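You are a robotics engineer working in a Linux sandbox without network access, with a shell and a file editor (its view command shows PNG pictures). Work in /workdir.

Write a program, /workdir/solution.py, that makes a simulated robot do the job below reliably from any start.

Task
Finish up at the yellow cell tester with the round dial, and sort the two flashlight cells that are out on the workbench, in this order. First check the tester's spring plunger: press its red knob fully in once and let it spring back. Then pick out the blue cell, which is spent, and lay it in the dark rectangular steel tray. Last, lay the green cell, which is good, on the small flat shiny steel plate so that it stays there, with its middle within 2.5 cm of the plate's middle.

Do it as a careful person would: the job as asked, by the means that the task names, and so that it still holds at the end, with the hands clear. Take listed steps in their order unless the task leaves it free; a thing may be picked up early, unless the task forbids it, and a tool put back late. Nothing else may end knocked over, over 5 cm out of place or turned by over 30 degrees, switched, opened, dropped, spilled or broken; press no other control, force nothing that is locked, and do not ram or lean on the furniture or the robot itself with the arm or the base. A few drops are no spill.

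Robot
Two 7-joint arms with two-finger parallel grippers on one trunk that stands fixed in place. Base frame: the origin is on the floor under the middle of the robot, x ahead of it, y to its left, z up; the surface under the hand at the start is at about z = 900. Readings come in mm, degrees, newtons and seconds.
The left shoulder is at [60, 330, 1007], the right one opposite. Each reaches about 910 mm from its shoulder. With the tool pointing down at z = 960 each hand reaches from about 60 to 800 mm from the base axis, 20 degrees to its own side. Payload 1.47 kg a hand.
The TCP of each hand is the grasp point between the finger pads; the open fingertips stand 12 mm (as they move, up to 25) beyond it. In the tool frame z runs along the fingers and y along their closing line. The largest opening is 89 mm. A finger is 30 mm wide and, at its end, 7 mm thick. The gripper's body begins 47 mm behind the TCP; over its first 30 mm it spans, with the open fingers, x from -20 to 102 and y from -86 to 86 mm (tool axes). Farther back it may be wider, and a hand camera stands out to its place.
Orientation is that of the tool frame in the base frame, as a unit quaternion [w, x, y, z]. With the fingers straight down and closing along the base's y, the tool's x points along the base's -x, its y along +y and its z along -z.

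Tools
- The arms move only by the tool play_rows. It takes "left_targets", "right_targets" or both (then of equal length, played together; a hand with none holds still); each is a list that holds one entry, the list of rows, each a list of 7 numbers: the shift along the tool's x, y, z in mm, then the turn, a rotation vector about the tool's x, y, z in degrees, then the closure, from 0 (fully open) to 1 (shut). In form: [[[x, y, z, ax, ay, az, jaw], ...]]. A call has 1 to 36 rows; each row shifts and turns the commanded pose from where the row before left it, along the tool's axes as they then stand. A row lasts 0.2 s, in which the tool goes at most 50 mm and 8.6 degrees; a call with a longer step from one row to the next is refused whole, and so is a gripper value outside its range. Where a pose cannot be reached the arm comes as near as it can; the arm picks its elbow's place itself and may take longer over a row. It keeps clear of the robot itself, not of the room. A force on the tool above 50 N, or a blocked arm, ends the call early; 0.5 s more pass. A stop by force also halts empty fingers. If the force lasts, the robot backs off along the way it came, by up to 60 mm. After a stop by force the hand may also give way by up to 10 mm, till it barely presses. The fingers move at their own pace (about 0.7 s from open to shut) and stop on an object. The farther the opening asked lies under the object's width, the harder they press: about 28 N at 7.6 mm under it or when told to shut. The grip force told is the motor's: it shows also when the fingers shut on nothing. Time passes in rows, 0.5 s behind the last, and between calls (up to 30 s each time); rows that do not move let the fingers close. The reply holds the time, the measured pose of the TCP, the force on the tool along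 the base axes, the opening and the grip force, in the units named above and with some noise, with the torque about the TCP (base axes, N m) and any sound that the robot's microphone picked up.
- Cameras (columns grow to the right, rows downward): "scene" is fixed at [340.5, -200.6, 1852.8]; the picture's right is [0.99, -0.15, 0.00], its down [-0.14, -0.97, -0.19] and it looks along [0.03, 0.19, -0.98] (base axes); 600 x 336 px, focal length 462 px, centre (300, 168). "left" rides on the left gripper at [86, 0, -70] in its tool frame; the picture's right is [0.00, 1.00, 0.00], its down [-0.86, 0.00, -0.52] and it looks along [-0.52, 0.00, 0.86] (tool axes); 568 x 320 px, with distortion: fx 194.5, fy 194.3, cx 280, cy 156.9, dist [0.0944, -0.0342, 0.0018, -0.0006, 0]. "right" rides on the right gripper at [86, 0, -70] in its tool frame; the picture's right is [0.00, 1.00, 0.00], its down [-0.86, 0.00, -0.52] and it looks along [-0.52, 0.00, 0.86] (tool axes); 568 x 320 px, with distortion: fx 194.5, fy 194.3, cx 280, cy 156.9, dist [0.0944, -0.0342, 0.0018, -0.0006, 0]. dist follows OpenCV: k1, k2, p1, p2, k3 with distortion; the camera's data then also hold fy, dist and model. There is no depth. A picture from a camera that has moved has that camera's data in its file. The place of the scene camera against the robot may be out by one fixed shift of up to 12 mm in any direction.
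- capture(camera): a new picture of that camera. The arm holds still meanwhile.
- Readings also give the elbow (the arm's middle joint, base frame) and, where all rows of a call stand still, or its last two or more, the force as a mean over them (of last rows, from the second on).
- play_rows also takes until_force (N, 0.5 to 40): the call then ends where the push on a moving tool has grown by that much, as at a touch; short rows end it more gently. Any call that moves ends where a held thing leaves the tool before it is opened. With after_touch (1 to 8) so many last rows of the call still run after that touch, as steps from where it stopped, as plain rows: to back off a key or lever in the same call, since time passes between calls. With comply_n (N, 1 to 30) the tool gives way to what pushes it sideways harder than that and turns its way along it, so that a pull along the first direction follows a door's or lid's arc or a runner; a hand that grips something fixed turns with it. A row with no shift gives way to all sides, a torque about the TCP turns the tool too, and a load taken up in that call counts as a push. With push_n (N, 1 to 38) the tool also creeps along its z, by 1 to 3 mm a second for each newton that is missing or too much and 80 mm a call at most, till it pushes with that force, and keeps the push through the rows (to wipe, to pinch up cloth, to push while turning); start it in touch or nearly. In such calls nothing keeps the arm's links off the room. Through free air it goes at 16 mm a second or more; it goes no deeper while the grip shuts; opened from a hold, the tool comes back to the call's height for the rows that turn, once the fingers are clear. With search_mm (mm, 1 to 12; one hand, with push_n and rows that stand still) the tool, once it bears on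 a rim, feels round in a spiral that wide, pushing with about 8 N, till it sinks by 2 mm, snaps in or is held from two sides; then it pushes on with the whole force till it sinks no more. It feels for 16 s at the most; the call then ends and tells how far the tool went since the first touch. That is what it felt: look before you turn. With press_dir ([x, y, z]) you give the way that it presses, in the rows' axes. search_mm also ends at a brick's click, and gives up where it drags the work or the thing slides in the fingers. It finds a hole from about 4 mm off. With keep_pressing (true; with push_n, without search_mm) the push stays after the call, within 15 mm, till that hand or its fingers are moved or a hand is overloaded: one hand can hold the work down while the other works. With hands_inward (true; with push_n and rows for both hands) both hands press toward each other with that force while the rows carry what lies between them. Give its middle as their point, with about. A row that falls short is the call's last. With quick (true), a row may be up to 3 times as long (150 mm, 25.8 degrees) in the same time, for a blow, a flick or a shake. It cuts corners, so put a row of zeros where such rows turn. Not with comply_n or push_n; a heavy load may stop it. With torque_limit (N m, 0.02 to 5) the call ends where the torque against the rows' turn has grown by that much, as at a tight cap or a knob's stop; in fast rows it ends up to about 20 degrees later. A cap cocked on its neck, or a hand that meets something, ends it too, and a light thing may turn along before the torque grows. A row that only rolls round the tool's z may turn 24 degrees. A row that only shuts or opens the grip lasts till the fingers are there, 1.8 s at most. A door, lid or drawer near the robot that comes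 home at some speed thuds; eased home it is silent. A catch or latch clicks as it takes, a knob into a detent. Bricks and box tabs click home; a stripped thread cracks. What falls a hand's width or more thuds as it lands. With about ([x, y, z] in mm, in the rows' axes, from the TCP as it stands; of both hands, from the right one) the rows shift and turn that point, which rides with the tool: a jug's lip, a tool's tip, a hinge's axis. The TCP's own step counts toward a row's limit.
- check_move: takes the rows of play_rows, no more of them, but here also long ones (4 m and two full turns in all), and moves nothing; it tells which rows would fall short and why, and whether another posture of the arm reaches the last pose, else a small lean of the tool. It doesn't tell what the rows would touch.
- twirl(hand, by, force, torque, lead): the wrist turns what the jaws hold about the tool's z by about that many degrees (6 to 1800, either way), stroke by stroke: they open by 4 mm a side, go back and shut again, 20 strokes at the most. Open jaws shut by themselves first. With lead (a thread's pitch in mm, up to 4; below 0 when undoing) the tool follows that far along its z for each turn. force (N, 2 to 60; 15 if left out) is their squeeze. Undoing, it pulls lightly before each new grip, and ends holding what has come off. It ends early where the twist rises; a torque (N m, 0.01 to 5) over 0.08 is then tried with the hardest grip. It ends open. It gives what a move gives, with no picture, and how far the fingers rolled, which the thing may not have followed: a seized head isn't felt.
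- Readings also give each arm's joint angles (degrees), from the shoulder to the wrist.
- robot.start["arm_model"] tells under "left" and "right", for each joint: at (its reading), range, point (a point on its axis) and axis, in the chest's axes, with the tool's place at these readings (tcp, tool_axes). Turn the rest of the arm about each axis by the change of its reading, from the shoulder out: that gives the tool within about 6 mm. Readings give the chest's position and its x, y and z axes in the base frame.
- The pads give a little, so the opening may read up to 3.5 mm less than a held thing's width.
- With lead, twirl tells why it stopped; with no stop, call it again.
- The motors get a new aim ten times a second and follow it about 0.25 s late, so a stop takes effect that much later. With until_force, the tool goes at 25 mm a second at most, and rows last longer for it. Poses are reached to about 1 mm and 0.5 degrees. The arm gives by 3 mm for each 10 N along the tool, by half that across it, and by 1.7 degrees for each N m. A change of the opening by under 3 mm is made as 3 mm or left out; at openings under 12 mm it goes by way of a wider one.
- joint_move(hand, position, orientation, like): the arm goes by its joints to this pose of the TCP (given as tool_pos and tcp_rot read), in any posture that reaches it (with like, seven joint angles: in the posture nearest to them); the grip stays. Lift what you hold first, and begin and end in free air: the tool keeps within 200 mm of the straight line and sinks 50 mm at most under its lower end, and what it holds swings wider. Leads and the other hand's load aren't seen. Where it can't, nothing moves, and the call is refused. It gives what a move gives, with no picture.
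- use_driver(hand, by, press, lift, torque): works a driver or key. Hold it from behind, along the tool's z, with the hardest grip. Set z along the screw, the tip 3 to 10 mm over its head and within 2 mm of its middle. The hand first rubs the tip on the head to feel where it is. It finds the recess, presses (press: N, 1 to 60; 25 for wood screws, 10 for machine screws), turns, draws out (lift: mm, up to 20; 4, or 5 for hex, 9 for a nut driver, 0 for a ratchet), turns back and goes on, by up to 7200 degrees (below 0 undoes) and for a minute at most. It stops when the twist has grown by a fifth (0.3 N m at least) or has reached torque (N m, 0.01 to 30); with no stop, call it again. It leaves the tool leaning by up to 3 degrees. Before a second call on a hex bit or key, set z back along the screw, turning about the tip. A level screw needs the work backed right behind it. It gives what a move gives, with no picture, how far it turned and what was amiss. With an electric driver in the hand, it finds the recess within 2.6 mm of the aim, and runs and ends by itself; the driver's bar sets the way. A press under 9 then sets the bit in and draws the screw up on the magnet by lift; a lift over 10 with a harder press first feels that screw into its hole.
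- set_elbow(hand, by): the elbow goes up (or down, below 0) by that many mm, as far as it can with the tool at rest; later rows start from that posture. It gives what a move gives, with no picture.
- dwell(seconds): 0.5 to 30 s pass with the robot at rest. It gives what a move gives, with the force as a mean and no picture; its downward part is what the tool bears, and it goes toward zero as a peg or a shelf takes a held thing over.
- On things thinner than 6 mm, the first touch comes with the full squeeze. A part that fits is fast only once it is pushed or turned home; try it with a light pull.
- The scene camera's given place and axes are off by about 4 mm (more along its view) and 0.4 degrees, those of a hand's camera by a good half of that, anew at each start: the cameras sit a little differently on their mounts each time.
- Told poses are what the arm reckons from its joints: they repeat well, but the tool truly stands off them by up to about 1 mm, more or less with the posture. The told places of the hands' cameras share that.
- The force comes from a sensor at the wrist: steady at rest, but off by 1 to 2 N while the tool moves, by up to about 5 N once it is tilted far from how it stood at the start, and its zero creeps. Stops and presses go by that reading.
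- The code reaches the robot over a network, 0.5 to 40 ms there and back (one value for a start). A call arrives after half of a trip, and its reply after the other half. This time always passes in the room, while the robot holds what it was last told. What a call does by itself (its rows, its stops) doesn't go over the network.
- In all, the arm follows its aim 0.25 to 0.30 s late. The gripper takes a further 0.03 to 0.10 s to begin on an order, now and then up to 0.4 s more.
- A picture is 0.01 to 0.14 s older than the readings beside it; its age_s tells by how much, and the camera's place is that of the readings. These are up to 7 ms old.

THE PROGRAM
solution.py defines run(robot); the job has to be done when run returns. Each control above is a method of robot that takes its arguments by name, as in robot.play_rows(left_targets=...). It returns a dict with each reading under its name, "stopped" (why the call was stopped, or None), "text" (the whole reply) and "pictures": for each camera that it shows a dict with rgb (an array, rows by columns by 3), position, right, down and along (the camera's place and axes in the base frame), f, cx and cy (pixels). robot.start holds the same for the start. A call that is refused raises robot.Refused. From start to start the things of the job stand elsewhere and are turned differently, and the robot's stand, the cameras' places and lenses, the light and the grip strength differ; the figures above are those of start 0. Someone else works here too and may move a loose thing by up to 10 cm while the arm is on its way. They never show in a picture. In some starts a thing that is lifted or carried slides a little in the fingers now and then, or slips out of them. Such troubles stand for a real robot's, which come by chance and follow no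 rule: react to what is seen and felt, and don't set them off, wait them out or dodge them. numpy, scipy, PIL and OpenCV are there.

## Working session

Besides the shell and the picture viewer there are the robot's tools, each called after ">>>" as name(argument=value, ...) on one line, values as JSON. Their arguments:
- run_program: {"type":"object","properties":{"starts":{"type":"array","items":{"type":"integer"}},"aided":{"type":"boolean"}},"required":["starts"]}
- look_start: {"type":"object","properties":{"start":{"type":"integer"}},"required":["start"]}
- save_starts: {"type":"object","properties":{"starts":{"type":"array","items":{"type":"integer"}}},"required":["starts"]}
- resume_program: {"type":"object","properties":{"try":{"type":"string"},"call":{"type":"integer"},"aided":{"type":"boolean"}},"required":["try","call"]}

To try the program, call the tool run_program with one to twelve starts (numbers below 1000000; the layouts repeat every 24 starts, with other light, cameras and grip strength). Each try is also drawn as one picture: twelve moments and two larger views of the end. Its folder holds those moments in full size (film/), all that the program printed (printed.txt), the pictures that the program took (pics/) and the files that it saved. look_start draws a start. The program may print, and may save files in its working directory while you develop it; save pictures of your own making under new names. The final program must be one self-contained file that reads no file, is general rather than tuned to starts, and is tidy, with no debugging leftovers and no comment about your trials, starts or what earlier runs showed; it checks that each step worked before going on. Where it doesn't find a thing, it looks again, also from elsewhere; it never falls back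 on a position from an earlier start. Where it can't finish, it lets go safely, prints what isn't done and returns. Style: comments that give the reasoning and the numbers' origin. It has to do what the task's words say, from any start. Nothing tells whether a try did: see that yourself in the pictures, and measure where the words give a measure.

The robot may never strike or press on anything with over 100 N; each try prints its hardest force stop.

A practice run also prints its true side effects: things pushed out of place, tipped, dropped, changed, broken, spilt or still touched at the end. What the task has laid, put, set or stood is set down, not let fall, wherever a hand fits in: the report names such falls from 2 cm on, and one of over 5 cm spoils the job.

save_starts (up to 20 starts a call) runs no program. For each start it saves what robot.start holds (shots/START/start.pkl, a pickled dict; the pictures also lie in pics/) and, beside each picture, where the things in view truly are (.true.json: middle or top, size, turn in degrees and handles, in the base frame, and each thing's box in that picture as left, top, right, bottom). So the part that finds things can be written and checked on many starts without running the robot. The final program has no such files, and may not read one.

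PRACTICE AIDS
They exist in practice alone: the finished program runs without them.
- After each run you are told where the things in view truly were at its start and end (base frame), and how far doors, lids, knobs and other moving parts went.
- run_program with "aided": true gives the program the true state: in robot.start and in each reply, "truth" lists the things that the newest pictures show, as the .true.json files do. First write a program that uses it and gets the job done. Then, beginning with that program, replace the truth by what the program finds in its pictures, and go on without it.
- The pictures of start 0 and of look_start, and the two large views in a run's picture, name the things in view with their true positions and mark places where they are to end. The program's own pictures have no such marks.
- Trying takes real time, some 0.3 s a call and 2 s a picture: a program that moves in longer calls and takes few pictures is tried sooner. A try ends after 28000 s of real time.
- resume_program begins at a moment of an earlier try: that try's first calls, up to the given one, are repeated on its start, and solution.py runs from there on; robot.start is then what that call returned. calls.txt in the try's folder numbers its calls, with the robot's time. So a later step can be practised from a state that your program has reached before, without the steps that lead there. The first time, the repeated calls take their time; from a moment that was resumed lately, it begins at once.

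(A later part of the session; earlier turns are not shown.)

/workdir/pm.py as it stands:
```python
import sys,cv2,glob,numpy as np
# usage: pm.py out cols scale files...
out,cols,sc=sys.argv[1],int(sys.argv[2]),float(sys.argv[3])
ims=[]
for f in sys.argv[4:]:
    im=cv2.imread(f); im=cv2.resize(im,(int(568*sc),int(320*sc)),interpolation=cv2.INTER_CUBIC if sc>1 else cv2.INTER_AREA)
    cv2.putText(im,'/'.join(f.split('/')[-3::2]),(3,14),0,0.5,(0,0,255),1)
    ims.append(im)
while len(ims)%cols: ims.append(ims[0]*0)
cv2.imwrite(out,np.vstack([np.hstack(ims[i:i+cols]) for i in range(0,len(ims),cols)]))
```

```bash
cd /workdir && cat p6_job.py
```

```text
# --------------------------------------------------------------------------------------------
# The job
# --------------------------------------------------------------------------------------------

ATTEMPTS = 8
TARGET_OF = {BLUE: (TRAY, TRAY_FLOOR), GREEN: (PLATE, PLATE_SLAB)}
CENTRED = 15.0  # of the 25 mm allowed on the plate, 10 are kept for the error of measuring


class Job:
    def __init__(self, robot):
        self.robot = robot
        self.left, self.right = self.hands = Hand(robot, "left"), Hand(robot, "right")
        self.world = World()
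        self.pressed = False
        self.laid = set()  # cells that were set down in their place, rather than fell there

    # ---- looking ----

    def loose_things(self):
        held = [hand.load.name for hand in self.hands if hand.load]
        return [name for name in THINGS if name not in held]

    def look(self, hand):
        """Take a picture from where the hand is; returns the view and the things that it shows."""
        view = hand.view()
        return view, self.world.observe(view, self.loose_things())

    def first_look(self):
        pictures = self.robot.start["pictures"]
        self.world.observe(View(pictures["scene"]), THINGS)
        for hand in self.hands:
            self.world.observe(hand.view_of(pictures[hand.side]), THINGS)

    def look_from_above(self, hand, point, height):
        hand.travel(hand.viewpoint(point, height), None if hand.load else FULL_OPENING)
        return self.look(hand)

    def search(self, hand, name, last_seen):
        """Look for a thing that is not where it was: round there, from overhead, then all over."""
        def look_at(points):
            for point in points:
                if name not in self.world and hand.stretch(hand.viewpoint(point, 330)) < 620:
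                    self.look_from_above(hand, point, 330)

        if last_seen is not None:
            look_at([last_seen])
        if name not in self.world:
            hand.travel(hand.rest)
            self.world.observe(View(self.robot.capture(camera="scene")["pictures"]["scene"]), [name])
        # At 330 mm the camera has a field of about 250 by 600 mm clear of the fingers.
        look_at([(x, y * hand.sign) for y, xs in ((0, (330, 500, 670)), (330, (670, 500, 330)),
                                                 (-200, (330, 500))) for x in xs])
        if name not in self.world:
            raise Trouble(f"the {name} is nowhere to be seen")

    def locate(self, hand, name, last_seen=None):
        """Bring a thing into the middle of the hand's view; returns that view."""
        height = 300 if name == TRAY else 240  # all of the tray just fits in at 300 mm
        for _ in range(4):
            if name not in self.world:
                self.search(hand, name, last_seen)
            last_seen = self.world[name]
            view, shown = self.look_from_above(hand, last_seen, height)
            if name in shown and apart(self.world[name], last_seen) < 50:
                return view
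            if name not in shown:
                self.world.forget(name)
        raise Trouble(f"the {name} cannot be made out from close by")

    def take_hand(self, names, attempt):
        """The hand on the side of these things (every third attempt, the other); the idle one rests."""
        side = sum(self.world[name][1] for name in names if name in self.world)
        hand, idle = self.hands if (side > 0) != (attempt % 3 == 2) else self.hands[::-1]
        if not idle.is_at(idle.rest, 5.0):
            idle.travel(idle.rest)
        return hand

    # ---- the plunger ----

    def knob_travel(self, hand):
        """How far in the knob is seen to be."""
        view, tester = hand.view(), self.world[TESTER]
        depths = np.arange(-8, STROKE + 8, 0.25)
        depth = depths[np.argmax([view.support([knob_patch(tester, d)]) for d in depths])]
        if view.rate(knob_patch(tester, depth)).match < FAIR_MATCH:
            raise Trouble("the knob is not beside the fingers")
        return depth

    def slide_tray(self, hand):
        """Pinch a wall of the tray and slide it out of the knob's way."""
        shift, opening = plan_tray_shift(self.world, hand), 30
        stance = plan_tray_pinch(self.world, hand, shift, opening)
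        tray = self.world[TRAY]
        hand.travel(stance.drawn_back(HOVER), opening)
        self.look(hand)
        if apart(self.world[TRAY], tray) > 6 or hand.feel_to(stance):
            raise Trouble("the tray's wall is not between the fingers")
        hand.grip(0)
        if hand.opening > 1.0:  # the wall is 3 mm thick
            hand.feel_to(hand.stance.shifted(shift), 10.0)  # the tray slides at about 1 N
            self.world.put(TRAY, tray + [*(hand.stance.position - stance.position)[:2], 0, 0, 0], 6.0)
        hand.grip(opening)

    def clear_the_knob(self, hand):
        """Move aside whatever leaves the fingers no room in front of the knob."""
        stance, _ = plan_press(self.world, hand)
        points = stance.place(gripper_points(0))
        for name in CELLS:
            if self.world.room(points, [other for other in THINGS if other != name]) < 3:
                self.pick(hand, name, self.world[name])
                self.set_aside(hand)
                return
        self.slide_tray(hand)

    def press_plunger(self, attempt):
        if TESTER not in self.world:
            self.search(self.take_hand([], attempt), TESTER, None)
        knob = to_base(self.world[TESTER], [0, KNOB_FACE, KNOB_HEIGHT])
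        hand = self.take_hand([], attempt) if knob[1] < 100 else self.take_hand([TESTER], attempt)
        for _ in range(3):
            self.locate(hand, TRAY)
            self.locate(hand, TESTER)
            stance, room = plan_press(self.world, hand)
            if room > 3:
                break
            self.clear_the_knob(hand)
        else:
            raise Trouble("there is no room in front of the knob")

        hand.travel(stance.drawn_back(HOVER), 0)
        self.look(hand)
        stance, room = plan_press(self.world, hand)
        if room < 1.5:
            raise Trouble("something has come in front of the knob")
        hand.travel_near(stance.drawn_back(HOVER - 15))
        if hand.feel_to(stance) and not hand.is_at(stance, 2.0):
            raise Trouble("the fingers met something in front of the knob")

        # One steady push in small steps, never easing, till the hand no longer follows its aim
        # and the knob is seen to have gone its stroke. 40 N is the most that a handle takes.
        inward, at_rest = heading(self.world[TESTER][3] + 90), self.knob_travel(hand)
        pushed, reached = 0.0, []
        try:
            while not self.pressed and pushed < 60 and -hand.force @ inward < 42:
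                step = 3.0 if reached else KNOB_GAP + STROKE / 2
                pushed += step
                if hand.push(step * inward):
                    break
                reached.append(hand.stance.position @ inward)
                if len(reached) > 2 and reached[-1] - reached[-3] < 1.2:
                    self.pressed = self.knob_travel(hand) - at_rest > STROKE - 2
        finally:
            hand.push(-pushed * inward)
        if not self.pressed:
            raise Trouble("the knob did not go fully in")
        self.sprung_back = abs(self.knob_travel(hand) - at_rest) < 2.5
        hand.rise()

    # ---- the cells ----

    def pick(self, hand, name, destination, last_seen=None):
        world = self.world
        first = self.locate(hand, name, last_seen)
        before = world[name]
        grasp = plan_grasp(world, hand, name, destination)
        hand.travel(grasp.stance.drawn_back(HOVER), grasp.opening)
        second, shown = self.look(hand)
        if name not in shown or apart(world[name], before) > 15:
            raise Trouble(f"the {name} is no longer where it was seen")
        # Two views tell the height and tilt, which one view has to assume.
        level = world.fit_lying(second, name, world[name])
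        free = fit([first, second], name, world[name], range(5))
        free[3:] = (free[3] + 180, 180 - free[4]) if free[4] > 90 else free[3:]
        is_level = abs(free[2] - level[2]) < 5 and abs(free[4]) < 8
        world.put(name, level if is_level else free, 3.0)

        grasp = plan_grasp(world, hand, name, destination)
        if abs(hand.opening - grasp.opening) > 3:
            hand.grip(grasp.opening)
        hand.travel_near(grasp.stance.drawn_back(HOVER - 15))
        if hand.feel_to(grasp.stance) and not hand.is_at(grasp.stance, 3.0):
            raise Trouble(f"the fingers met something beside the {name}")
        hand.grip(0)
        if not grasp.width - 5 < hand.opening < grasp.width + 4:
            hand.grip(grasp.opening)
            raise Trouble(f"the {name} is not between the fingers")

        # The closing fingers have centred the cell between them.
        load = Load.of(name, world[name], hand.stance, hand.opening)
        hand.load = load._replace(centre=load.centre * [1, 0, 1])
        self.laid.discard(name)
        world.forget(name)
        lifted = hand.stance.drawn_back(30)
        hand.move(lifted, 8.0)
        if TESTER in world and outside_by(TESTER_CRADLE, to_own(world[TESTER], lifted.position)) < 25:
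            hand.move(lifted.shifted(-35 * heading(world[TESTER][3])), 12.0)  # away from the dial

    def check_load(self, hand, view):
        """See how the cell sits in the fingers now: it may have slid."""
        load = hand.load
        free = (0, 1, 2, 4) if load.width < 40 else (0, 1, 2)
        pose = fit([view], load.name, load.pose(hand.stance), free)
        seen = Load.of(load.name, pose, hand.stance, load.width)
        if view.rate_thing(load.name, pose).match > FAIR_MATCH:
            hand.load = seen._replace(centre=seen.centre * [1, 0, 1])

    def carry(self, hand, goal):
        z = carrying_height(self.world, hand, goal)
        if z > hand.stance.position[2] + 3:
            hand.move(hand.stance.at_height(z), 12.0)
        if hand.stance.position[2] > z + 20:
            hand.move(goal.at_height(hand.stance.position[2]), 20.0)
        hand.move(goal.at_height(z), 20.0)

    def let_go(self, hand):
        load, hand.load = hand.load, None
        self.world.put(load.name, load.pose(hand.stance), 8.0)
        hand.grip(load.width + RELEASE)
        hand.move(hand.stance.drawn_back(HOVER), 8.0)

    def lay(self, hand):
        """Lay the held cell on the middle of its target."""
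        name, world = hand.load.name, self.world
        target, box = TARGET_OF[name]
        offsets = [(0, 0)] + ([(-35, 0), (35, 0), (0, -15), (0, 15)] if target == TRAY else [])
        last_seen = None

        def plan():
            return plan_release(world, hand, [to_base(world[target], [*xy, box[4]]) for xy in offsets], box)

        for _ in range(5):
            if target not in world:
                self.locate(hand, target, last_seen)
            last_seen, stance = world[target], plan()
            self.carry(hand, stance)
            view, shown = self.look(hand)
            self.check_load(hand, view)
            if target not in shown:
                world.forget(target)
                continue
            stance = plan()
            if apart(stance.position, hand.stance.position) > 15 or abs(hand.yaw_change(stance)) > 20:
                continue
            hand.move(stance.at_height(max(stance.position[2] + 20, hand.stance.position[2] - 10)), 12.0)
            # A touch at another height than expected is not the target's floor. The cell may
            # have slid down in the fingers on the way, so look at it again before judging.
            touched = hand.feel_to(stance.shifted(-8 * UP))
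            last_seen = world[target]
            view, shown = self.look(hand)
            self.check_load(hand, view)
            lowest = hand.stance.place(hand.load.points(hand.load.width))[:, 2].min()
            if (touched and target in shown and apart(world[target], last_seen) < 8
                    and abs(lowest - BENCH - box[4]) < 8):
                self.let_go(hand)
                self.laid.add(name)
                return
            hand.move(hand.stance.shifted(25 * UP), 8.0)
        raise Trouble(f"the {name} could not be set down on the {target}")

    def set_aside(self, hand):
        """Set the held cell down on the open bench in front of the tester."""
        tester = self.world[TESTER]
        spots = [to_base(tester, [x, y, 0]) for x in (-90, -130, -170) for y in range(-200, 201, 40)]
        spots.sort(key=lambda spot: apart(spot, hand.stance.position))
        stance = plan_release(self.world, hand, spots)
        self.carry(hand, stance)
        hand.feel_to(stance.shifted(-8 * UP))
        self.let_go(hand)

    def lies_in_place(self, hand, name):
        """Look whether the cell lies where it should, and still does after two seconds."""
        target, box = TARGET_OF[name]
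        self.locate(hand, target)
        for wait in (0, 2):
            if wait:
                self.robot.dwell(seconds=wait)
            if not {name, target} <= self.look(hand)[1]:
                return False
            cell = self.world[name]
            if name == GREEN:
                inside = apart(cell, self.world[target]) < CENTRED
            else:
                inside = outside_by(box, to_own(self.world[target], cell[:3])) < -CELL_LENGTH / 2
            if not inside or abs(cell[4]) > 30:
                return False
        return True

    def sort_cell(self, name, attempt):
        target = TARGET_OF[name][0]
        hand = self.take_hand([name, target], attempt)
        if name in self.laid and self.lies_in_place(hand, name):
            return
        last_seen = self.lost_at.pop(name, None)
        self.locate(hand, target)
        try:
            self.pick(hand, name, self.world[target], last_seen)
            self.lay(hand)
        except Trouble:
            self.lost_at[name] = hand.stance.position
            raise
        if not self.lies_in_place(hand, name):
            raise Trouble(f"the {name} did not stay in its place")

    # ---- the whole ----

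    def free_the_hands(self):
        for hand in self.hands:
            if hand.load:
                self.set_aside(hand)
            hand.rise()

    def persist(self, step):
        """Try a step till it works; False if it never does."""
        for attempt in range(ATTEMPTS):
            try:
                self.free_the_hands()
                step(attempt)
                return True
            except Trouble as trouble:
                print(f"Trouble: {trouble}.")
        return False

    def work(self):
        """Do the steps in their order; returns those that are not done."""
        self.lost_at = {}
        self.first_look()
        steps = [("press the plunger", self.press_plunger),
                 ("lay the blue cell in the tray", lambda attempt: self.sort_cell(BLUE, attempt)),
                 ("lay the green cell on the plate", lambda attempt: self.sort_cell(GREEN, attempt))]
        for index, (_, step) in enumerate(steps):
            if not self.persist(step):
                return [text for text, _ in steps[index:]]
        return []

    def finish(self, attempt):
        for hand in self.hands:
            if not hand.is_at(hand.rest, 5.0):
                hand.travel(hand.rest)


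def run(robot):
    job = Job(robot)
    undone = job.work()
    job.persist(job.finish)
    print(f"Not done: {'; '.join(undone)}." if undone else "Done.")
```

```bash
cd /workdir && grep -n "#26" runs/006_start0/printed.txt; awk '/^#26 /,/^#62 /' runs/006_start0/printed.txt | cut -c1-230; ls runs/006_start0/pics | head -40
```

```text
65:#26 t=36.0 r 2r  [552.5, -62.6, 1034.8] F[-0.1, -0.1, 0.1] w38.1 J[63, 21, -43, 84, 14, 80, -161] 
#26 t=36.0 r 2r  [552.5, -62.6, 1034.8] F[-0.1, -0.1, 0.1] w38.1 J[63, 21, -43, 84, 14, 80, -161] 
#27 t=37.4 r 4r  [553.6, -62.1, 987.7] F[-0.1, -0.2, 0.2] w38.1 J[62, 21, -41, 91, 15, 72, -161] 
#28 capture {'camera': 'right'}
   see tester True [579.  -60.6 900.    0.4   0. ] m0.83 s0.33 e3.6 ERR [-1.  -0.6  0.   0.4  0. ]
   see blue cell True [571.7 -60.1 928.    1.2   0. ] m0.93 s1.00 e2.8 ERR [-0.3 -0.1  0.   1.2  0. ]
   see green cell True [475.9  11.7 912.   90.    0. ] m0.98 s1.00 e2.8 ERR [ 0.9 -2.3  0.  -0.   0. ]
   plan_grasp -> Grasp(stance=Stance(position=array([549.2, -62. , 946.5]), yaw=np.float64(1.20034130790693), lean=20), opening=38, width=24.0, room=3.3571273549053373) (0.8s)
#29 t=40.5 r 4r  [538.5, -62.3, 975.0] F[0.2, -0.1, 0.0] w38.1 J[76, 4, -45, 117, -10, 41, -142] 
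#30 t=43.5 r 12r feel [549.6, -61.7, 946.3] F[-0.1, -0.2, 0.1] w38.1 J[77, 10, -47, 118, -4, 37, -146] 
#31 t=45.0 r 4r  [549.6, -61.6, 946.4] F[-0.1, 0.0, 0.3] w23.6 J[77, 10, -47, 118, -4, 37, -146] 
#32 t=46.3 r 5r  [539.1, -62.6, 974.7] F[0.0, -0.2, -0.1] w0.0 J[78, 4, -47, 117, -9, 41, -143] ['stopped in row 5 (right hand): the held thing left the tool; the commanded pose is now the measured one']
Trouble: the blue cell slipped out of the fingers.
#33 t=47.9 r 5r  [517.2, -63.5, 1034.7] F[-0.2, -0.2, 0.0] w0.0 J[80, -4, -45, 114, -17, 52, -137] 
#34 t=49.6 r 6r  [389.4, -213.5, 1131.1] F[0.1, 0.0, 0.0] w88.7 J[73, -32, -37, 112, -19, 94, -133] 
#35 capture {'camera': 'right'}
   see tester True [579.  -60.6 900.    0.4   0. ] m0.84 s0.84 e3.6 ERR [-1.  -0.6  0.   0.4  0. ]
   see tray True [ 413.2 -216.9  930.   159.6    0. ] m0.93 s1.00 e3.8 ERR [ 0.2 -0.9  0.   0.6  0. ]
   see plate True [355.9 153.5 912.   21.6   0. ] m0.76 s0.34 e3.8 ERR [ 1.9 -1.5  0.   0.6  0. ]
   see blue cell UNKNOWN
   see green cell True [475.9  11.7 912.   90.    0. ] m0.78 s1.00 e2.8 ERR [ 0.9 -2.3  0.  -0.   0. ]
#36 t=52.1 r 6r  [505.8, -64.3, 1158.4] F[-0.2, -0.3, 0.0] w88.7 J[70, 18, -53, 68, 14, 99, -162] 
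#37 capture {'camera': 'right'}
   see tester True [578.3 -61.  900.    0.6   0. ] m0.94 s1.00 e4.4 ERR [-1.7 -1.   0.   0.6  0. ]
   see tray True [ 413.2 -216.9  930.   159.6    0. ] m0.96 s0.54 e3.8 ERR [ 0.2 -0.9  0.   0.6  0. ]
   see plate True [355.9 153.5 912.   21.6   0. ] m0.83 s0.38 e3.8 ERR [ 1.9 -1.5  0.   0.6  0. ]
   see blue cell True [575.2 -62.7 917.3   1.4 -22.5] m1.00 s1.00 e4.3 ERR [  3.2  -0.7  -8.7   0.4 -44.5]
   see green cell True [475.9  11.7 912.   90.    0. ] m1.00 s1.00 e2.8 ERR [ 0.9 -2.3  0.  -0.   0. ]
#38 t=54.6 r 4r  [573.9, -63.5, 1069.9] F[-0.3, -0.1, -0.1] w88.7 J[62, 29, -52, 71, 22, 89, -168] 
#39 capture {'camera': 'right'}
   see tester True [579.2 -60.9 900.    0.4   0. ] m0.91 s1.00 e3.6 ERR [-0.8 -0.9  0.   0.4  0. ]
   see tray True [ 413.2 -216.9  930.   159.6    0. ] m1.00 s0.26 e3.8 ERR [ 0.2 -0.9  0.   0.6  0. ]
   see blue cell True [574.  -62.9 919.1   1.8 -23.7] m1.00 s1.00 e3.4 ERR [  2.   -0.9  -6.9   0.8 -45.7]
   see green cell True [475.8  11.2 912.   90.    0. ] m1.00 s1.00 e3.4 ERR [ 0.8 -2.8  0.  -0.   0. ]
   plan_grasp -> Grasp(stance=Stance(position=array([552.3, -63.6, 943.9]), yaw=np.float64(1.7774069171621933), lean=10), opening=38, width=24.0, room=3.4561681729739604) (0.7s)
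#40 t=57.7 r 3r  [536.0, -63.8, 1034.8] F[-0.1, -0.2, -0.2] w38.1 J[85, 10, -59, 101, 5, 64, -155] 
#41 t=59.0 r 4r  [544.6, -63.8, 988.7] F[-0.1, -0.2, -0.1] w38.1 J[81, 14, -56, 105, 9, 58, -158] 
#42 capture {'camera': 'right'}
   see tester True [579.2 -60.9 900.    0.4   0. ] m0.80 s0.48 e3.6 ERR [-0.8 -0.9  0.   0.4  0. ]
   see blue cell False [574.  -62.9 919.1   1.8 -23.7] m0.72 s1.00 e3.4 ERR [  2.   -0.9  -6.9   0.8 -45.7]
   see green cell True [476.   11.3 912.   90.    0. ] m0.98 s1.00 e2.7 ERR [ 1.  -2.7  0.  -0.   0. ]
Trouble: the blue cell is no longer where it was seen.
#43 t=61.7 r 4r  [536.2, -64.3, 1035.2] F[-0.1, -0.3, -0.3] w38.1 J[85, 10, -58, 100, 5, 64, -156] 
#44 t=64.2 r 10r  [330.1, -360.3, 1179.4] F[-0.1, 0.3, 0.0] w38.1 J[63, -49, -32, 110, -26, 112, -124] 
#45 t=67.6 l 13r  [348.0, -177.1, 1145.7] F[0.2, -0.1, 0.7] w88.7 J[57, 17, 6, 68, -7, 86, -148] 
#46 capture {'camera': 'left'}
   see tester True [579.2 -60.9 900.    0.4   0. ] m0.89 s1.00 e3.6 ERR [-0.8 -0.9  0.   0.4  0. ]
   see tray True [ 413.7 -217.1  930.   159.     0. ] m0.94 s1.00 e4.1 ERR [ 0.7 -1.1  0.   0.   0. ]
   see blue cell True [574.9 -63.8 923.9   4.9 -24.7] m0.95 s1.00 e4.8 ERR [  2.9  -1.8  -2.1   3.9 -46.7]
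   see green cell True [476.   11.3 912.   90.    0. ] m0.99 s1.00 e2.7 ERR [ 1.  -2.7  0.  -0.   0. ]
#47 t=71.4 l 7r  [534.6, -53.5, 1084.9] F[0.4, -0.3, 0.3] w88.7 J[41, 20, 0, 74, -4, 77, -151] 
#48 capture {'camera': 'left'}
   see tester True [583.4 -61.2 900.    0.3   0. ] m0.83 s1.00 e3.7 ERR [ 3.4 -1.2  0.   0.3  0. ]
   see tray True [ 413.7 -217.1  930.   159.     0. ] m0.99 s0.44 e4.1 ERR [ 0.7 -1.1  0.   0.   0. ]
   see blue cell True [578.8 -64.3 919.6   0.9 -21.9] m1.00 s1.00 e3.6 ERR [  6.8  -2.3  -6.4  -0.1 -43.9]
   see green cell True [477.5  12.9 912.   89.    0. ] m1.00 s0.99 e3.5 ERR [ 2.5 -1.1  0.  -1.   0. ]
   plan_grasp -> Grasp(stance=Stance(position=array([552.6, -63.2, 945.2]), yaw=np.float64(0.943877919730331), lean=20), opening=38, width=24.0, room=3.930269081856796) (0.4s)
#49 t=74.1 l 4r  [519.3, -64.3, 1035.3] F[0.5, 0.1, 0.6] w37.5 J[47, 13, -2, 93, -16, 59, -127] 
#50 t=75.5 l 4r  [537.8, -63.2, 987.0] F[0.3, -0.2, 0.4] w37.5 J[49, 17, -6, 96, -14, 52, -127] 
#51 capture {'camera': 'left'}
   see tester True [583.4 -61.2 900.    0.3   0. ] m0.85 s0.39 e3.7 ERR [ 3.4 -1.2  0.   0.3  0. ]
   see blue cell UNKNOWN
   see green cell True [478.4  15.2 912.   89.7   0. ] m1.00 s1.00 e2.7 ERR [ 3.4  1.2  0.  -0.3  0. ]
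Trouble: the blue cell is no longer where it was seen.
#52 t=78.0 l 4r  [520.0, -64.5, 1035.9] F[0.5, 0.0, 0.3] w37.5 J[50, 14, -5, 92, -15, 60, -127] 
#53 t=81.0 l 12r  [329.2, 360.9, 1178.8] F[0.3, 0.1, 0.4] w37.5 J[35, -39, -22, 111, -14, 105, -141] 
#54 t=82.7 r 5r  [390.9, -214.1, 1129.7] F[0.1, -0.2, -0.3] w88.3 J[78, -34, -39, 111, -21, 95, -130] 
#55 capture {'camera': 'right'}
   see tester True [583.4 -61.2 900.    0.3   0. ] m0.70 s0.83 e3.7 ERR [ 3.4 -1.2  0.   0.3  0. ]
   see tray True [ 413.1 -217.1  930.   159.5    0. ] m0.93 s1.00 e3.8 ERR [ 0.1 -1.1  0.   0.5  0. ]
   see plate True [355.9 153.5 912.   21.6   0. ] m0.76 s0.29 e3.8 ERR [ 1.9 -1.5  0.   0.6  0. ]
   see blue cell UNKNOWN
   see green cell True [478.4  15.2 912.   89.7   0. ] m0.50 s1.00 e2.7 ERR [ 3.4  1.2  0.  -0.3  0. ]
#56 t=85.2 r 6r  [503.8, -65.2, 1159.5] F[0.1, -0.3, -0.3] w88.3 J[75, 20, -60, 69, 17, 100, -164] 
#57 capture {'camera': 'right'}
   see tester True [578.2 -61.3 900.    0.6   0. ] m0.93 s1.00 e4.4 ERR [-1.8 -1.3  0.   0.6  0. ]
   see tray True [ 413.1 -217.1  930.   159.5    0. ] m0.97 s0.55 e3.8 ERR [ 0.1 -1.1  0.   0.5  0. ]
   see plate True [355.9 153.5 912.   21.6   0. ] m0.81 s0.40 e3.8 ERR [ 1.9 -1.5  0.   0.6  0. ]
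   see blue cell True [583.  -61.6 932.3  17.7  78.1] m0.89 s1.00 e4.2 ERR [11.   0.4  6.3 16.7 56.1]
   see green cell True [478.4  15.2 912.   89.7   0. ] m0.66 s1.00 e2.7 ERR [ 3.4  1.2  0.  -0.3  0. ]
#58 t=87.9 r 4r  [581.4, -62.3, 1069.6] F[-0.1, -0.1, -0.6] w88.3 J[63, 33, -56, 68, 26, 91, -170] 
#59 capture {'camera': 'right'}
   see tester True [579.3 -60.7 900.    0.5   0. ] m0.90 s1.00 e3.5 ERR [-0.7 -0.7  0.   0.5  0. ]
   see blue cell True [577.1 -62.6 913.    0.7 -20.3] m1.00 s1.00 e3.4 ERR [  5.1  -0.6 -13.   -0.3 -42.3]
   see green cell True [478.4  15.2 912.   89.7   0. ] m0.81 s1.00 e2.7 ERR [ 3.4  1.2  0.  -0.3  0. ]
Trouble: the right hand finds no room to grip the blue cell.
#60 t=91.8 r 7r  [389.4, -213.3, 1130.0] F[0.0, 0.0, -0.2] w88.3 J[81, -36, -41, 111, -22, 96, -128] 
#61 capture {'camera': 'right'}
   see tester True [579.3 -60.7 900.    0.5   0. ] m0.84 s0.84 e3.5 ERR [-0.7 -0.7  0.   0.5  0. ]
   see tray True [ 413.2 -217.1  930.   159.6    0. ] m0.94 s1.00 e3.8 ERR [ 0.2 -1.1  0.   0.6  0. ]
   see plate True [355.9 153.5 912.   21.6   0. ] m0.74 s0.36 e3.8 ERR [ 1.9 -1.5  0.   0.6  0. ]
   see green cell True [478.4  15.2 912.   89.7   0. ] m0.51 s1.00 e2.7 ERR [ 3.4  1.2  0.  -0.3  0. ]
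#62 t=94.6 r 7r  [576.1, -62.5, 1069.8] F[0.0, -0.2, -0.4] w88.3 J[65, 33, -59, 69, 27, 91, -170] 
000_left.json
000_left.png
000_right.json
000_right.png
000_scene.json
000_scene.png
004_right.json
004_right.png
006_right.json
006_right.png
010_right.json
010_right.png
014_right.json
014_right.png
022_right.json
022_right.png
025_right.json
025_right.png
028_right.json
028_right.png
031_right.json
031_right.png
034_right.json
034_right.png
043_right.json
043_right.png
046_right.json
046_right.png
048_right.json
048_right.png
052_right.json
052_right.png
057_left.json
057_left.png
060_left.json
060_left.png
063_left.json
063_left.png
068_right.json
068_right.png
```

```bash
cd /workdir && ls runs/006_start0 runs/006_start0/film; sed -n 28,36p runs/006_start0/calls.txt | cut -c1-600; python3 pm.py v/a.png 2 1.6 runs/006_start0/pics/028_right.png runs/006_start0/pics/034_right.png runs/006_start0/pics/048_right.png runs/006_start0/pics/052_right.png; cat runs/004_start0/printed.txt | tail -30 | cut -c1-250
```

```text
runs/006_start0:
calls.txt
film
film.png
log.pkl
pics
printed.txt
solution.py

runs/006_start0/film:
00_0s.png
01_11s.png
02_22s.png
03_40s.png
04_52s.png
05_64s.png
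06_78s.png
07_92s.png
08_106s.png
09_128s.png
10_136s.png
11_149s.png
28 37.4 s capture
29 40.5 s play_rows
30 43.5 s play_rows
31 45.0 s play_rows
32 46.3 s play_rows
33 47.9 s play_rows
34 49.6 s play_rows
35 49.6 s capture
36 52.1 s play_rows
{'name': 'loose green cell', 'centre': [353.0, 154.0, 948.0], 'size': [50.0, 24.0, 24.0], 'yaw': 90.0, 'tilt': 0, 'foot_top_z': [937.0, 960.0]}
go left [354. 155. 931.] -> [355.1 155.1 937. ] stopped in row 11 (left hand): the force on the tool changed by as much as was asked; the commanded pose now lies on the row's line, as far along as the tool got [0.4, 0.1, 0.5] 49.9 89.2
time_s: 89.2
left_tool_pos: [355.1, 155.1, 937.0]
left_tcp_rot: [0.0, 0.002, 1.0, 0.0]
left_force: [0.4, 0.1, 0.5]
left_moment: [0.02, 0.04, 0.0]
left_gripper_width: 49.9
left_gripper_force: 27.8
left_joint angles: [48.0, -23.8, -16.2, 144.3, -7.6, 58.8, -143.1]
left_elbow: [23.0, 392.9, 1295.1]
right_tool_pos: [329.8, -330.3, 1179.3]
right_tcp_rot: [0.002, 0.0, 1.0, 0.002]
right_force: [0.2, -0.1, -0.2]
right_moment: [0.03, 0.02, -0.01]
right_gripper_width: 88.7
right_gripper_force: 0.1
right_joint angles: [59.7, -46.1, -29.3, 111.1, -21.9, 109.3, -149.3]
right_elbow: [-7.9, -497.9, 1243.0]
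left joints allow a turn about the tool's z of: [80.0, -360.0]
chest position: [0.0, 0.1, 1007.0]
chest axes: [[1.0, 0.0, 0.0], [0.0, 1.0, 0.0], [0.0, 0.0, 1.0]]
stopped in row 11 (left hand): the force on the tool changed by as much as was asked; the commanded pose now lies on the row's line, as far along as the tool got
{'name': 'loose green cell', 'centre': [355.0, 155.0, 924.0], 'size': [50.0, 24.0, 24.0], 'yaw': 90.0, 'tilt': 0, 'foot_top_z': [912.0, 936.0]}
go left [355.1 155.1 937. ] -> [354.2 155.1 937. ] None [0.3, 0.0, 0.5] 71.3 90.5
{'name': 'loose green cell', 'centre': [355.0, 155.0, 924.0], 'size': [50.0, 24.0, 24.0], 'yaw': 90.0, 'tilt': 0, 'foot_top_z': [912.0, 936.0]}
go left [ 354.2  155.1 1037. ] -> [ 353.9  155.8 1036.8] None [-0.1, 0.0, 0.1] 71.3 91.7
{'name': 'loose green cell', 'centre': [355.0, 155.0, 924.0], 'size': [50.0, 24.0, 24.0], 'yaw': 90.0, 'tilt': 0, 'foot_top_z': [912.0, 936.0]}
{'name': 'loose green cell', 'centre': [355.0, 155.0, 924.0], 'size': [50.0, 24.0, 24.0], 'yaw': 90.0, 'tilt': 0, 'foot_top_z': [912.0, 936.0]}
{'name': 'loose green cell', 'centre': [355.0, 155.0, 924.0], 'size': [50.0, 24.0, 24.0], 'yaw': 90.0, 'tilt': 0, 'foot_top_z': [912.0, 936.0]}
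```

View /workdir/v/a.png

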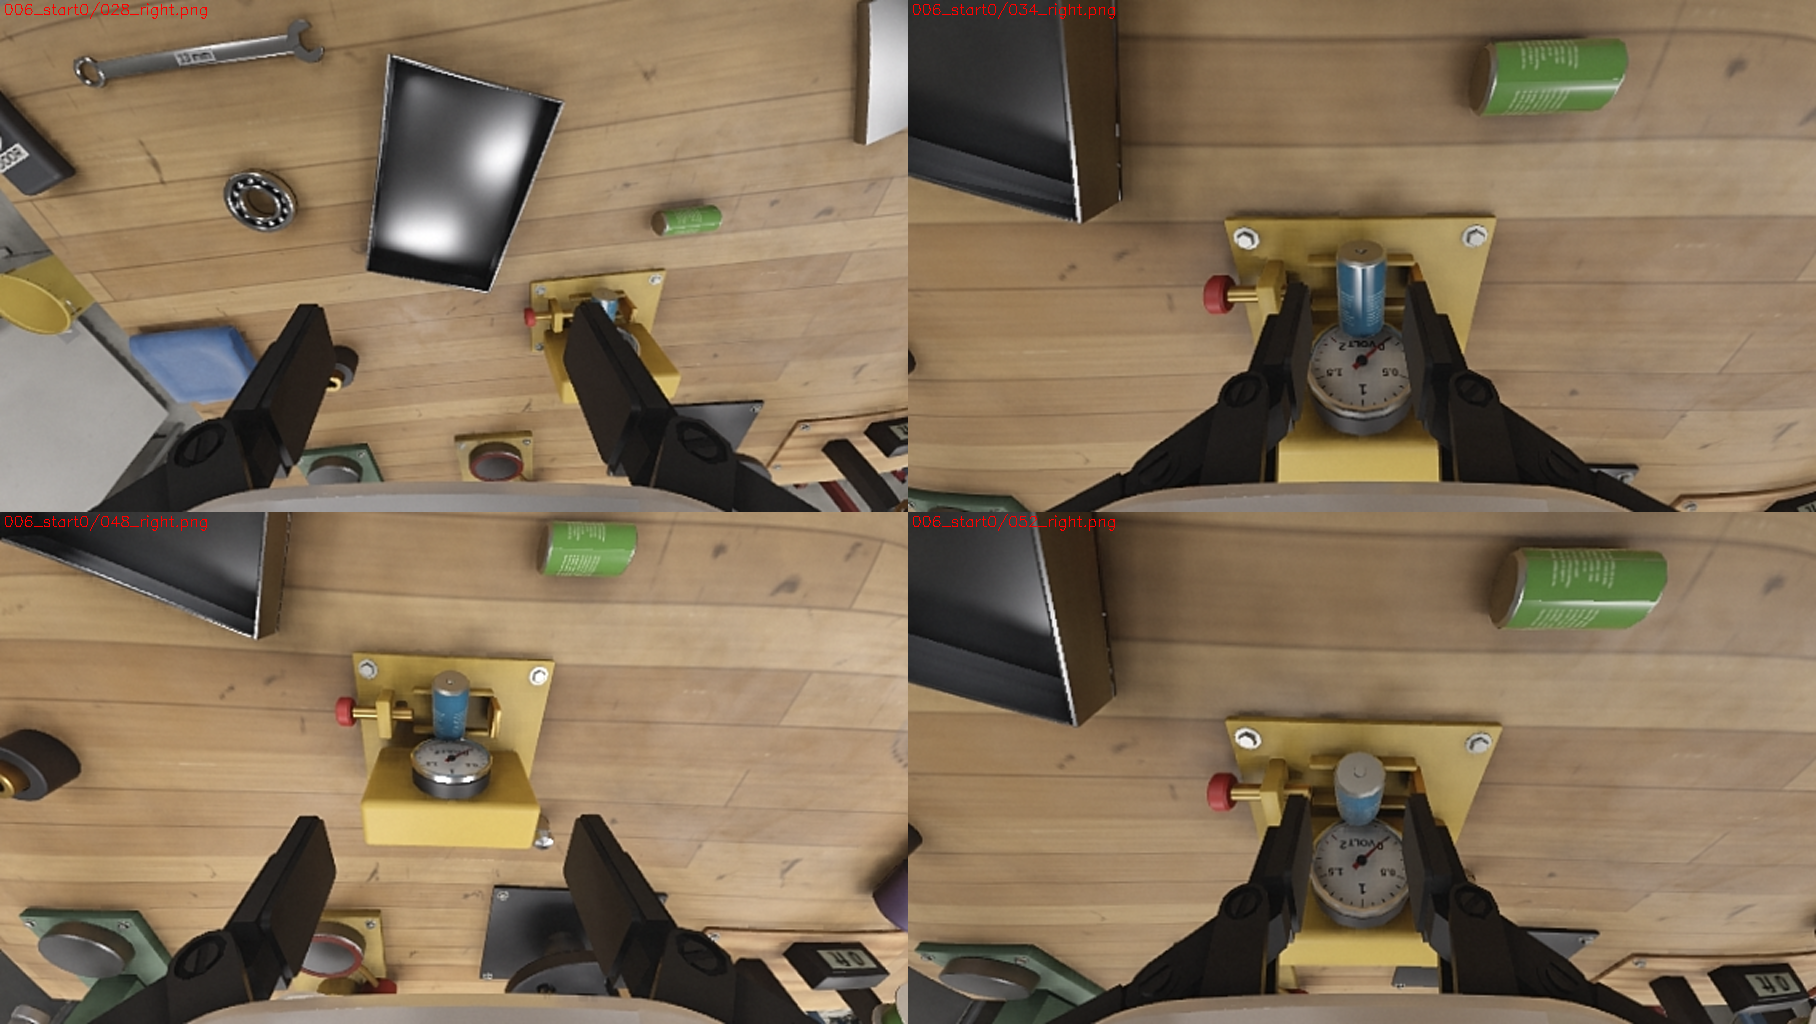

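```bash
cd /workdir && grep -E "^#.* r [0-9]+r|Trouble" runs/006_start0/printed.txt | sed -n 22,80p | sed -E 's/F\[[^]]*\]//' | cut -c1-200
```

```text
#32 t=46.3 r 5r  [539.1, -62.6, 974.7]  w0.0 J[78, 4, -47, 117, -9, 41, -143] ['stopped in row 5 (right hand): the held thing left the tool; the commanded pose is now the measured one']
Trouble: the blue cell slipped out of the fingers.
#33 t=47.9 r 5r  [517.2, -63.5, 1034.7]  w0.0 J[80, -4, -45, 114, -17, 52, -137] 
#34 t=49.6 r 6r  [389.4, -213.5, 1131.1]  w88.7 J[73, -32, -37, 112, -19, 94, -133] 
#36 t=52.1 r 6r  [505.8, -64.3, 1158.4]  w88.7 J[70, 18, -53, 68, 14, 99, -162] 
#38 t=54.6 r 4r  [573.9, -63.5, 1069.9]  w88.7 J[62, 29, -52, 71, 22, 89, -168] 
#40 t=57.7 r 3r  [536.0, -63.8, 1034.8]  w38.1 J[85, 10, -59, 101, 5, 64, -155] 
#41 t=59.0 r 4r  [544.6, -63.8, 988.7]  w38.1 J[81, 14, -56, 105, 9, 58, -158] 
Trouble: the blue cell is no longer where it was seen.
#43 t=61.7 r 4r  [536.2, -64.3, 1035.2]  w38.1 J[85, 10, -58, 100, 5, 64, -156] 
#44 t=64.2 r 10r  [330.1, -360.3, 1179.4]  w38.1 J[63, -49, -32, 110, -26, 112, -124] 
Trouble: the blue cell is no longer where it was seen.
#54 t=82.7 r 5r  [390.9, -214.1, 1129.7]  w88.3 J[78, -34, -39, 111, -21, 95, -130] 
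#56 t=85.2 r 6r  [503.8, -65.2, 1159.5]  w88.3 J[75, 20, -60, 69, 17, 100, -164] 
#58 t=87.9 r 4r  [581.4, -62.3, 1069.6]  w88.3 J[63, 33, -56, 68, 26, 91, -170] 
Trouble: the right hand finds no room to grip the blue cell.
#60 t=91.8 r 7r  [389.4, -213.3, 1130.0]  w88.3 J[81, -36, -41, 111, -22, 96, -128] 
#62 t=94.6 r 7r  [576.1, -62.5, 1069.8]  w88.3 J[65, 33, -59, 69, 27, 91, -170] 
Trouble: the right hand finds no room to grip the blue cell.
#64 t=98.8 r 10r  [330.1, -361.2, 1178.9]  w88.3 J[65, -51, -32, 110, -27, 113, -123] 
Trouble: the blue cell is no longer where it was seen.
#74 t=117.8 r 5r  [391.1, -213.6, 1129.7]  w88.3 J[81, -35, -41, 111, -22, 96, -129] 
#76 t=120.5 r 7r  [576.9, -64.0, 1069.3]  w88.3 J[65, 32, -58, 69, 27, 91, -170] 
#78 t=123.6 r 4r  [514.6, -63.9, 1036.2]  w38.4 J[107, -10, -69, 114, -25, 55, -131] 
#79 t=125.0 r 4r  [535.7, -64.9, 982.2]  w38.4 J[105, 8, -75, 117, -3, 42, -147] 
Trouble: the blue cell is no longer where it was seen.
#81 t=127.7 r 4r  [516.2, -65.2, 1034.5]  w38.4 J[108, -10, -70, 114, -26, 54, -131] 
#82 t=129.5 r 6r  [389.4, -213.7, 1131.1]  w88.7 J[87, -39, -43, 111, -26, 98, -125] 
#84 t=131.9 r 6r  [502.0, -66.9, 1158.8]  w88.7 J[159, -24, -107, 70, -23, 101, -138] 
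#86 t=135.6 r 9r  [332.0, -361.9, 1180.9]  w88.7 J[144, 36, -163, 111, 9, 103, -175] 
#88 t=138.6 r 10r  [570.1, -54.2, 1068.9]  w88.7 J[168, -33, -118, 70, -28, 91, -138] 
#90 t=141.8 r 4r  [519.0, -64.0, 1035.3]  w37.5 J[136, 9, -106, 114, 0, 51, -149] 
#91 t=143.2 r 4r  [536.2, -62.9, 991.1]  w37.5 J[137, -9, -102, 115, -26, 48, -131] 
Trouble: the blue cell is no longer where it was seen.
#93 t=145.8 r 4r  [519.7, -63.1, 1034.8]  w37.5 J[113, -9, -75, 113, -25, 55, -132] 
#94 t=148.5 r 10r  [329.0, -360.1, 1179.4]  w37.5 J[71, -53, -33, 109, -29, 115, -118] 
```

```bash
cd /workdir && python3 -c "
import pickle,json
s=pickle.load(open('shots/0/start.pkl','rb'))
print(s.keys())
print(json.dumps(s['arm_model']['right'],default=str)[:2500])
"
```

```text
dict_keys(['stopped', 'text', 'time_s', 'left_tool_pos', 'left_tcp_rot', 'left_force', 'left_moment', 'left_gripper_width', 'left_gripper_force', 'left_joint angles', 'left_elbow', 'right_tool_pos', 'right_tcp_rot', 'right_force', 'right_moment', 'right_gripper_width', 'right_gripper_force', 'right_joint angles', 'right_elbow', 'chest position', 'chest axes', 'pictures', 'arm_model'])
{"at": [67.32, -32.7, -26.02, 111.06, -13.88, 98.64, -137.14], "range": [[-175.0, 175.0], [-116.0, 118.0], [-175.0, 175.0], [-3.0, 181.0], [-175.0, 175.0], [-95.0, 178.0], [-175.0, 175.0]], "point": [[60.0, -330.0, 0.0], [60.0, -330.0, 0.0], [-1.0, -476.0, 246.6], [35.5, -448.3, 272.1], [288.0, -239.3, 398.0], [288.0, -239.3, 398.0], [343.8, -187.6, 301.0]], "axis": [[0.0, 0.0, 1.0], [-0.9227, 0.3856, 0.0], [-0.2083, -0.4984, 0.8415], [-0.6869, 0.6871, 0.237], [0.7246, 0.6725, 0.1506], [-0.6802, 0.733, -0.0003], [0.0004, 0.0, -1.0]], "slides": [false, false, false, false, false, false, false], "tcp": [343.9, -187.6, 151.2], "tool_axes":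 [[-1.0, 0.0, -0.0004], [0.0, 1.0, 0.0], [0.0004, 0.0, -1.0]]}
```

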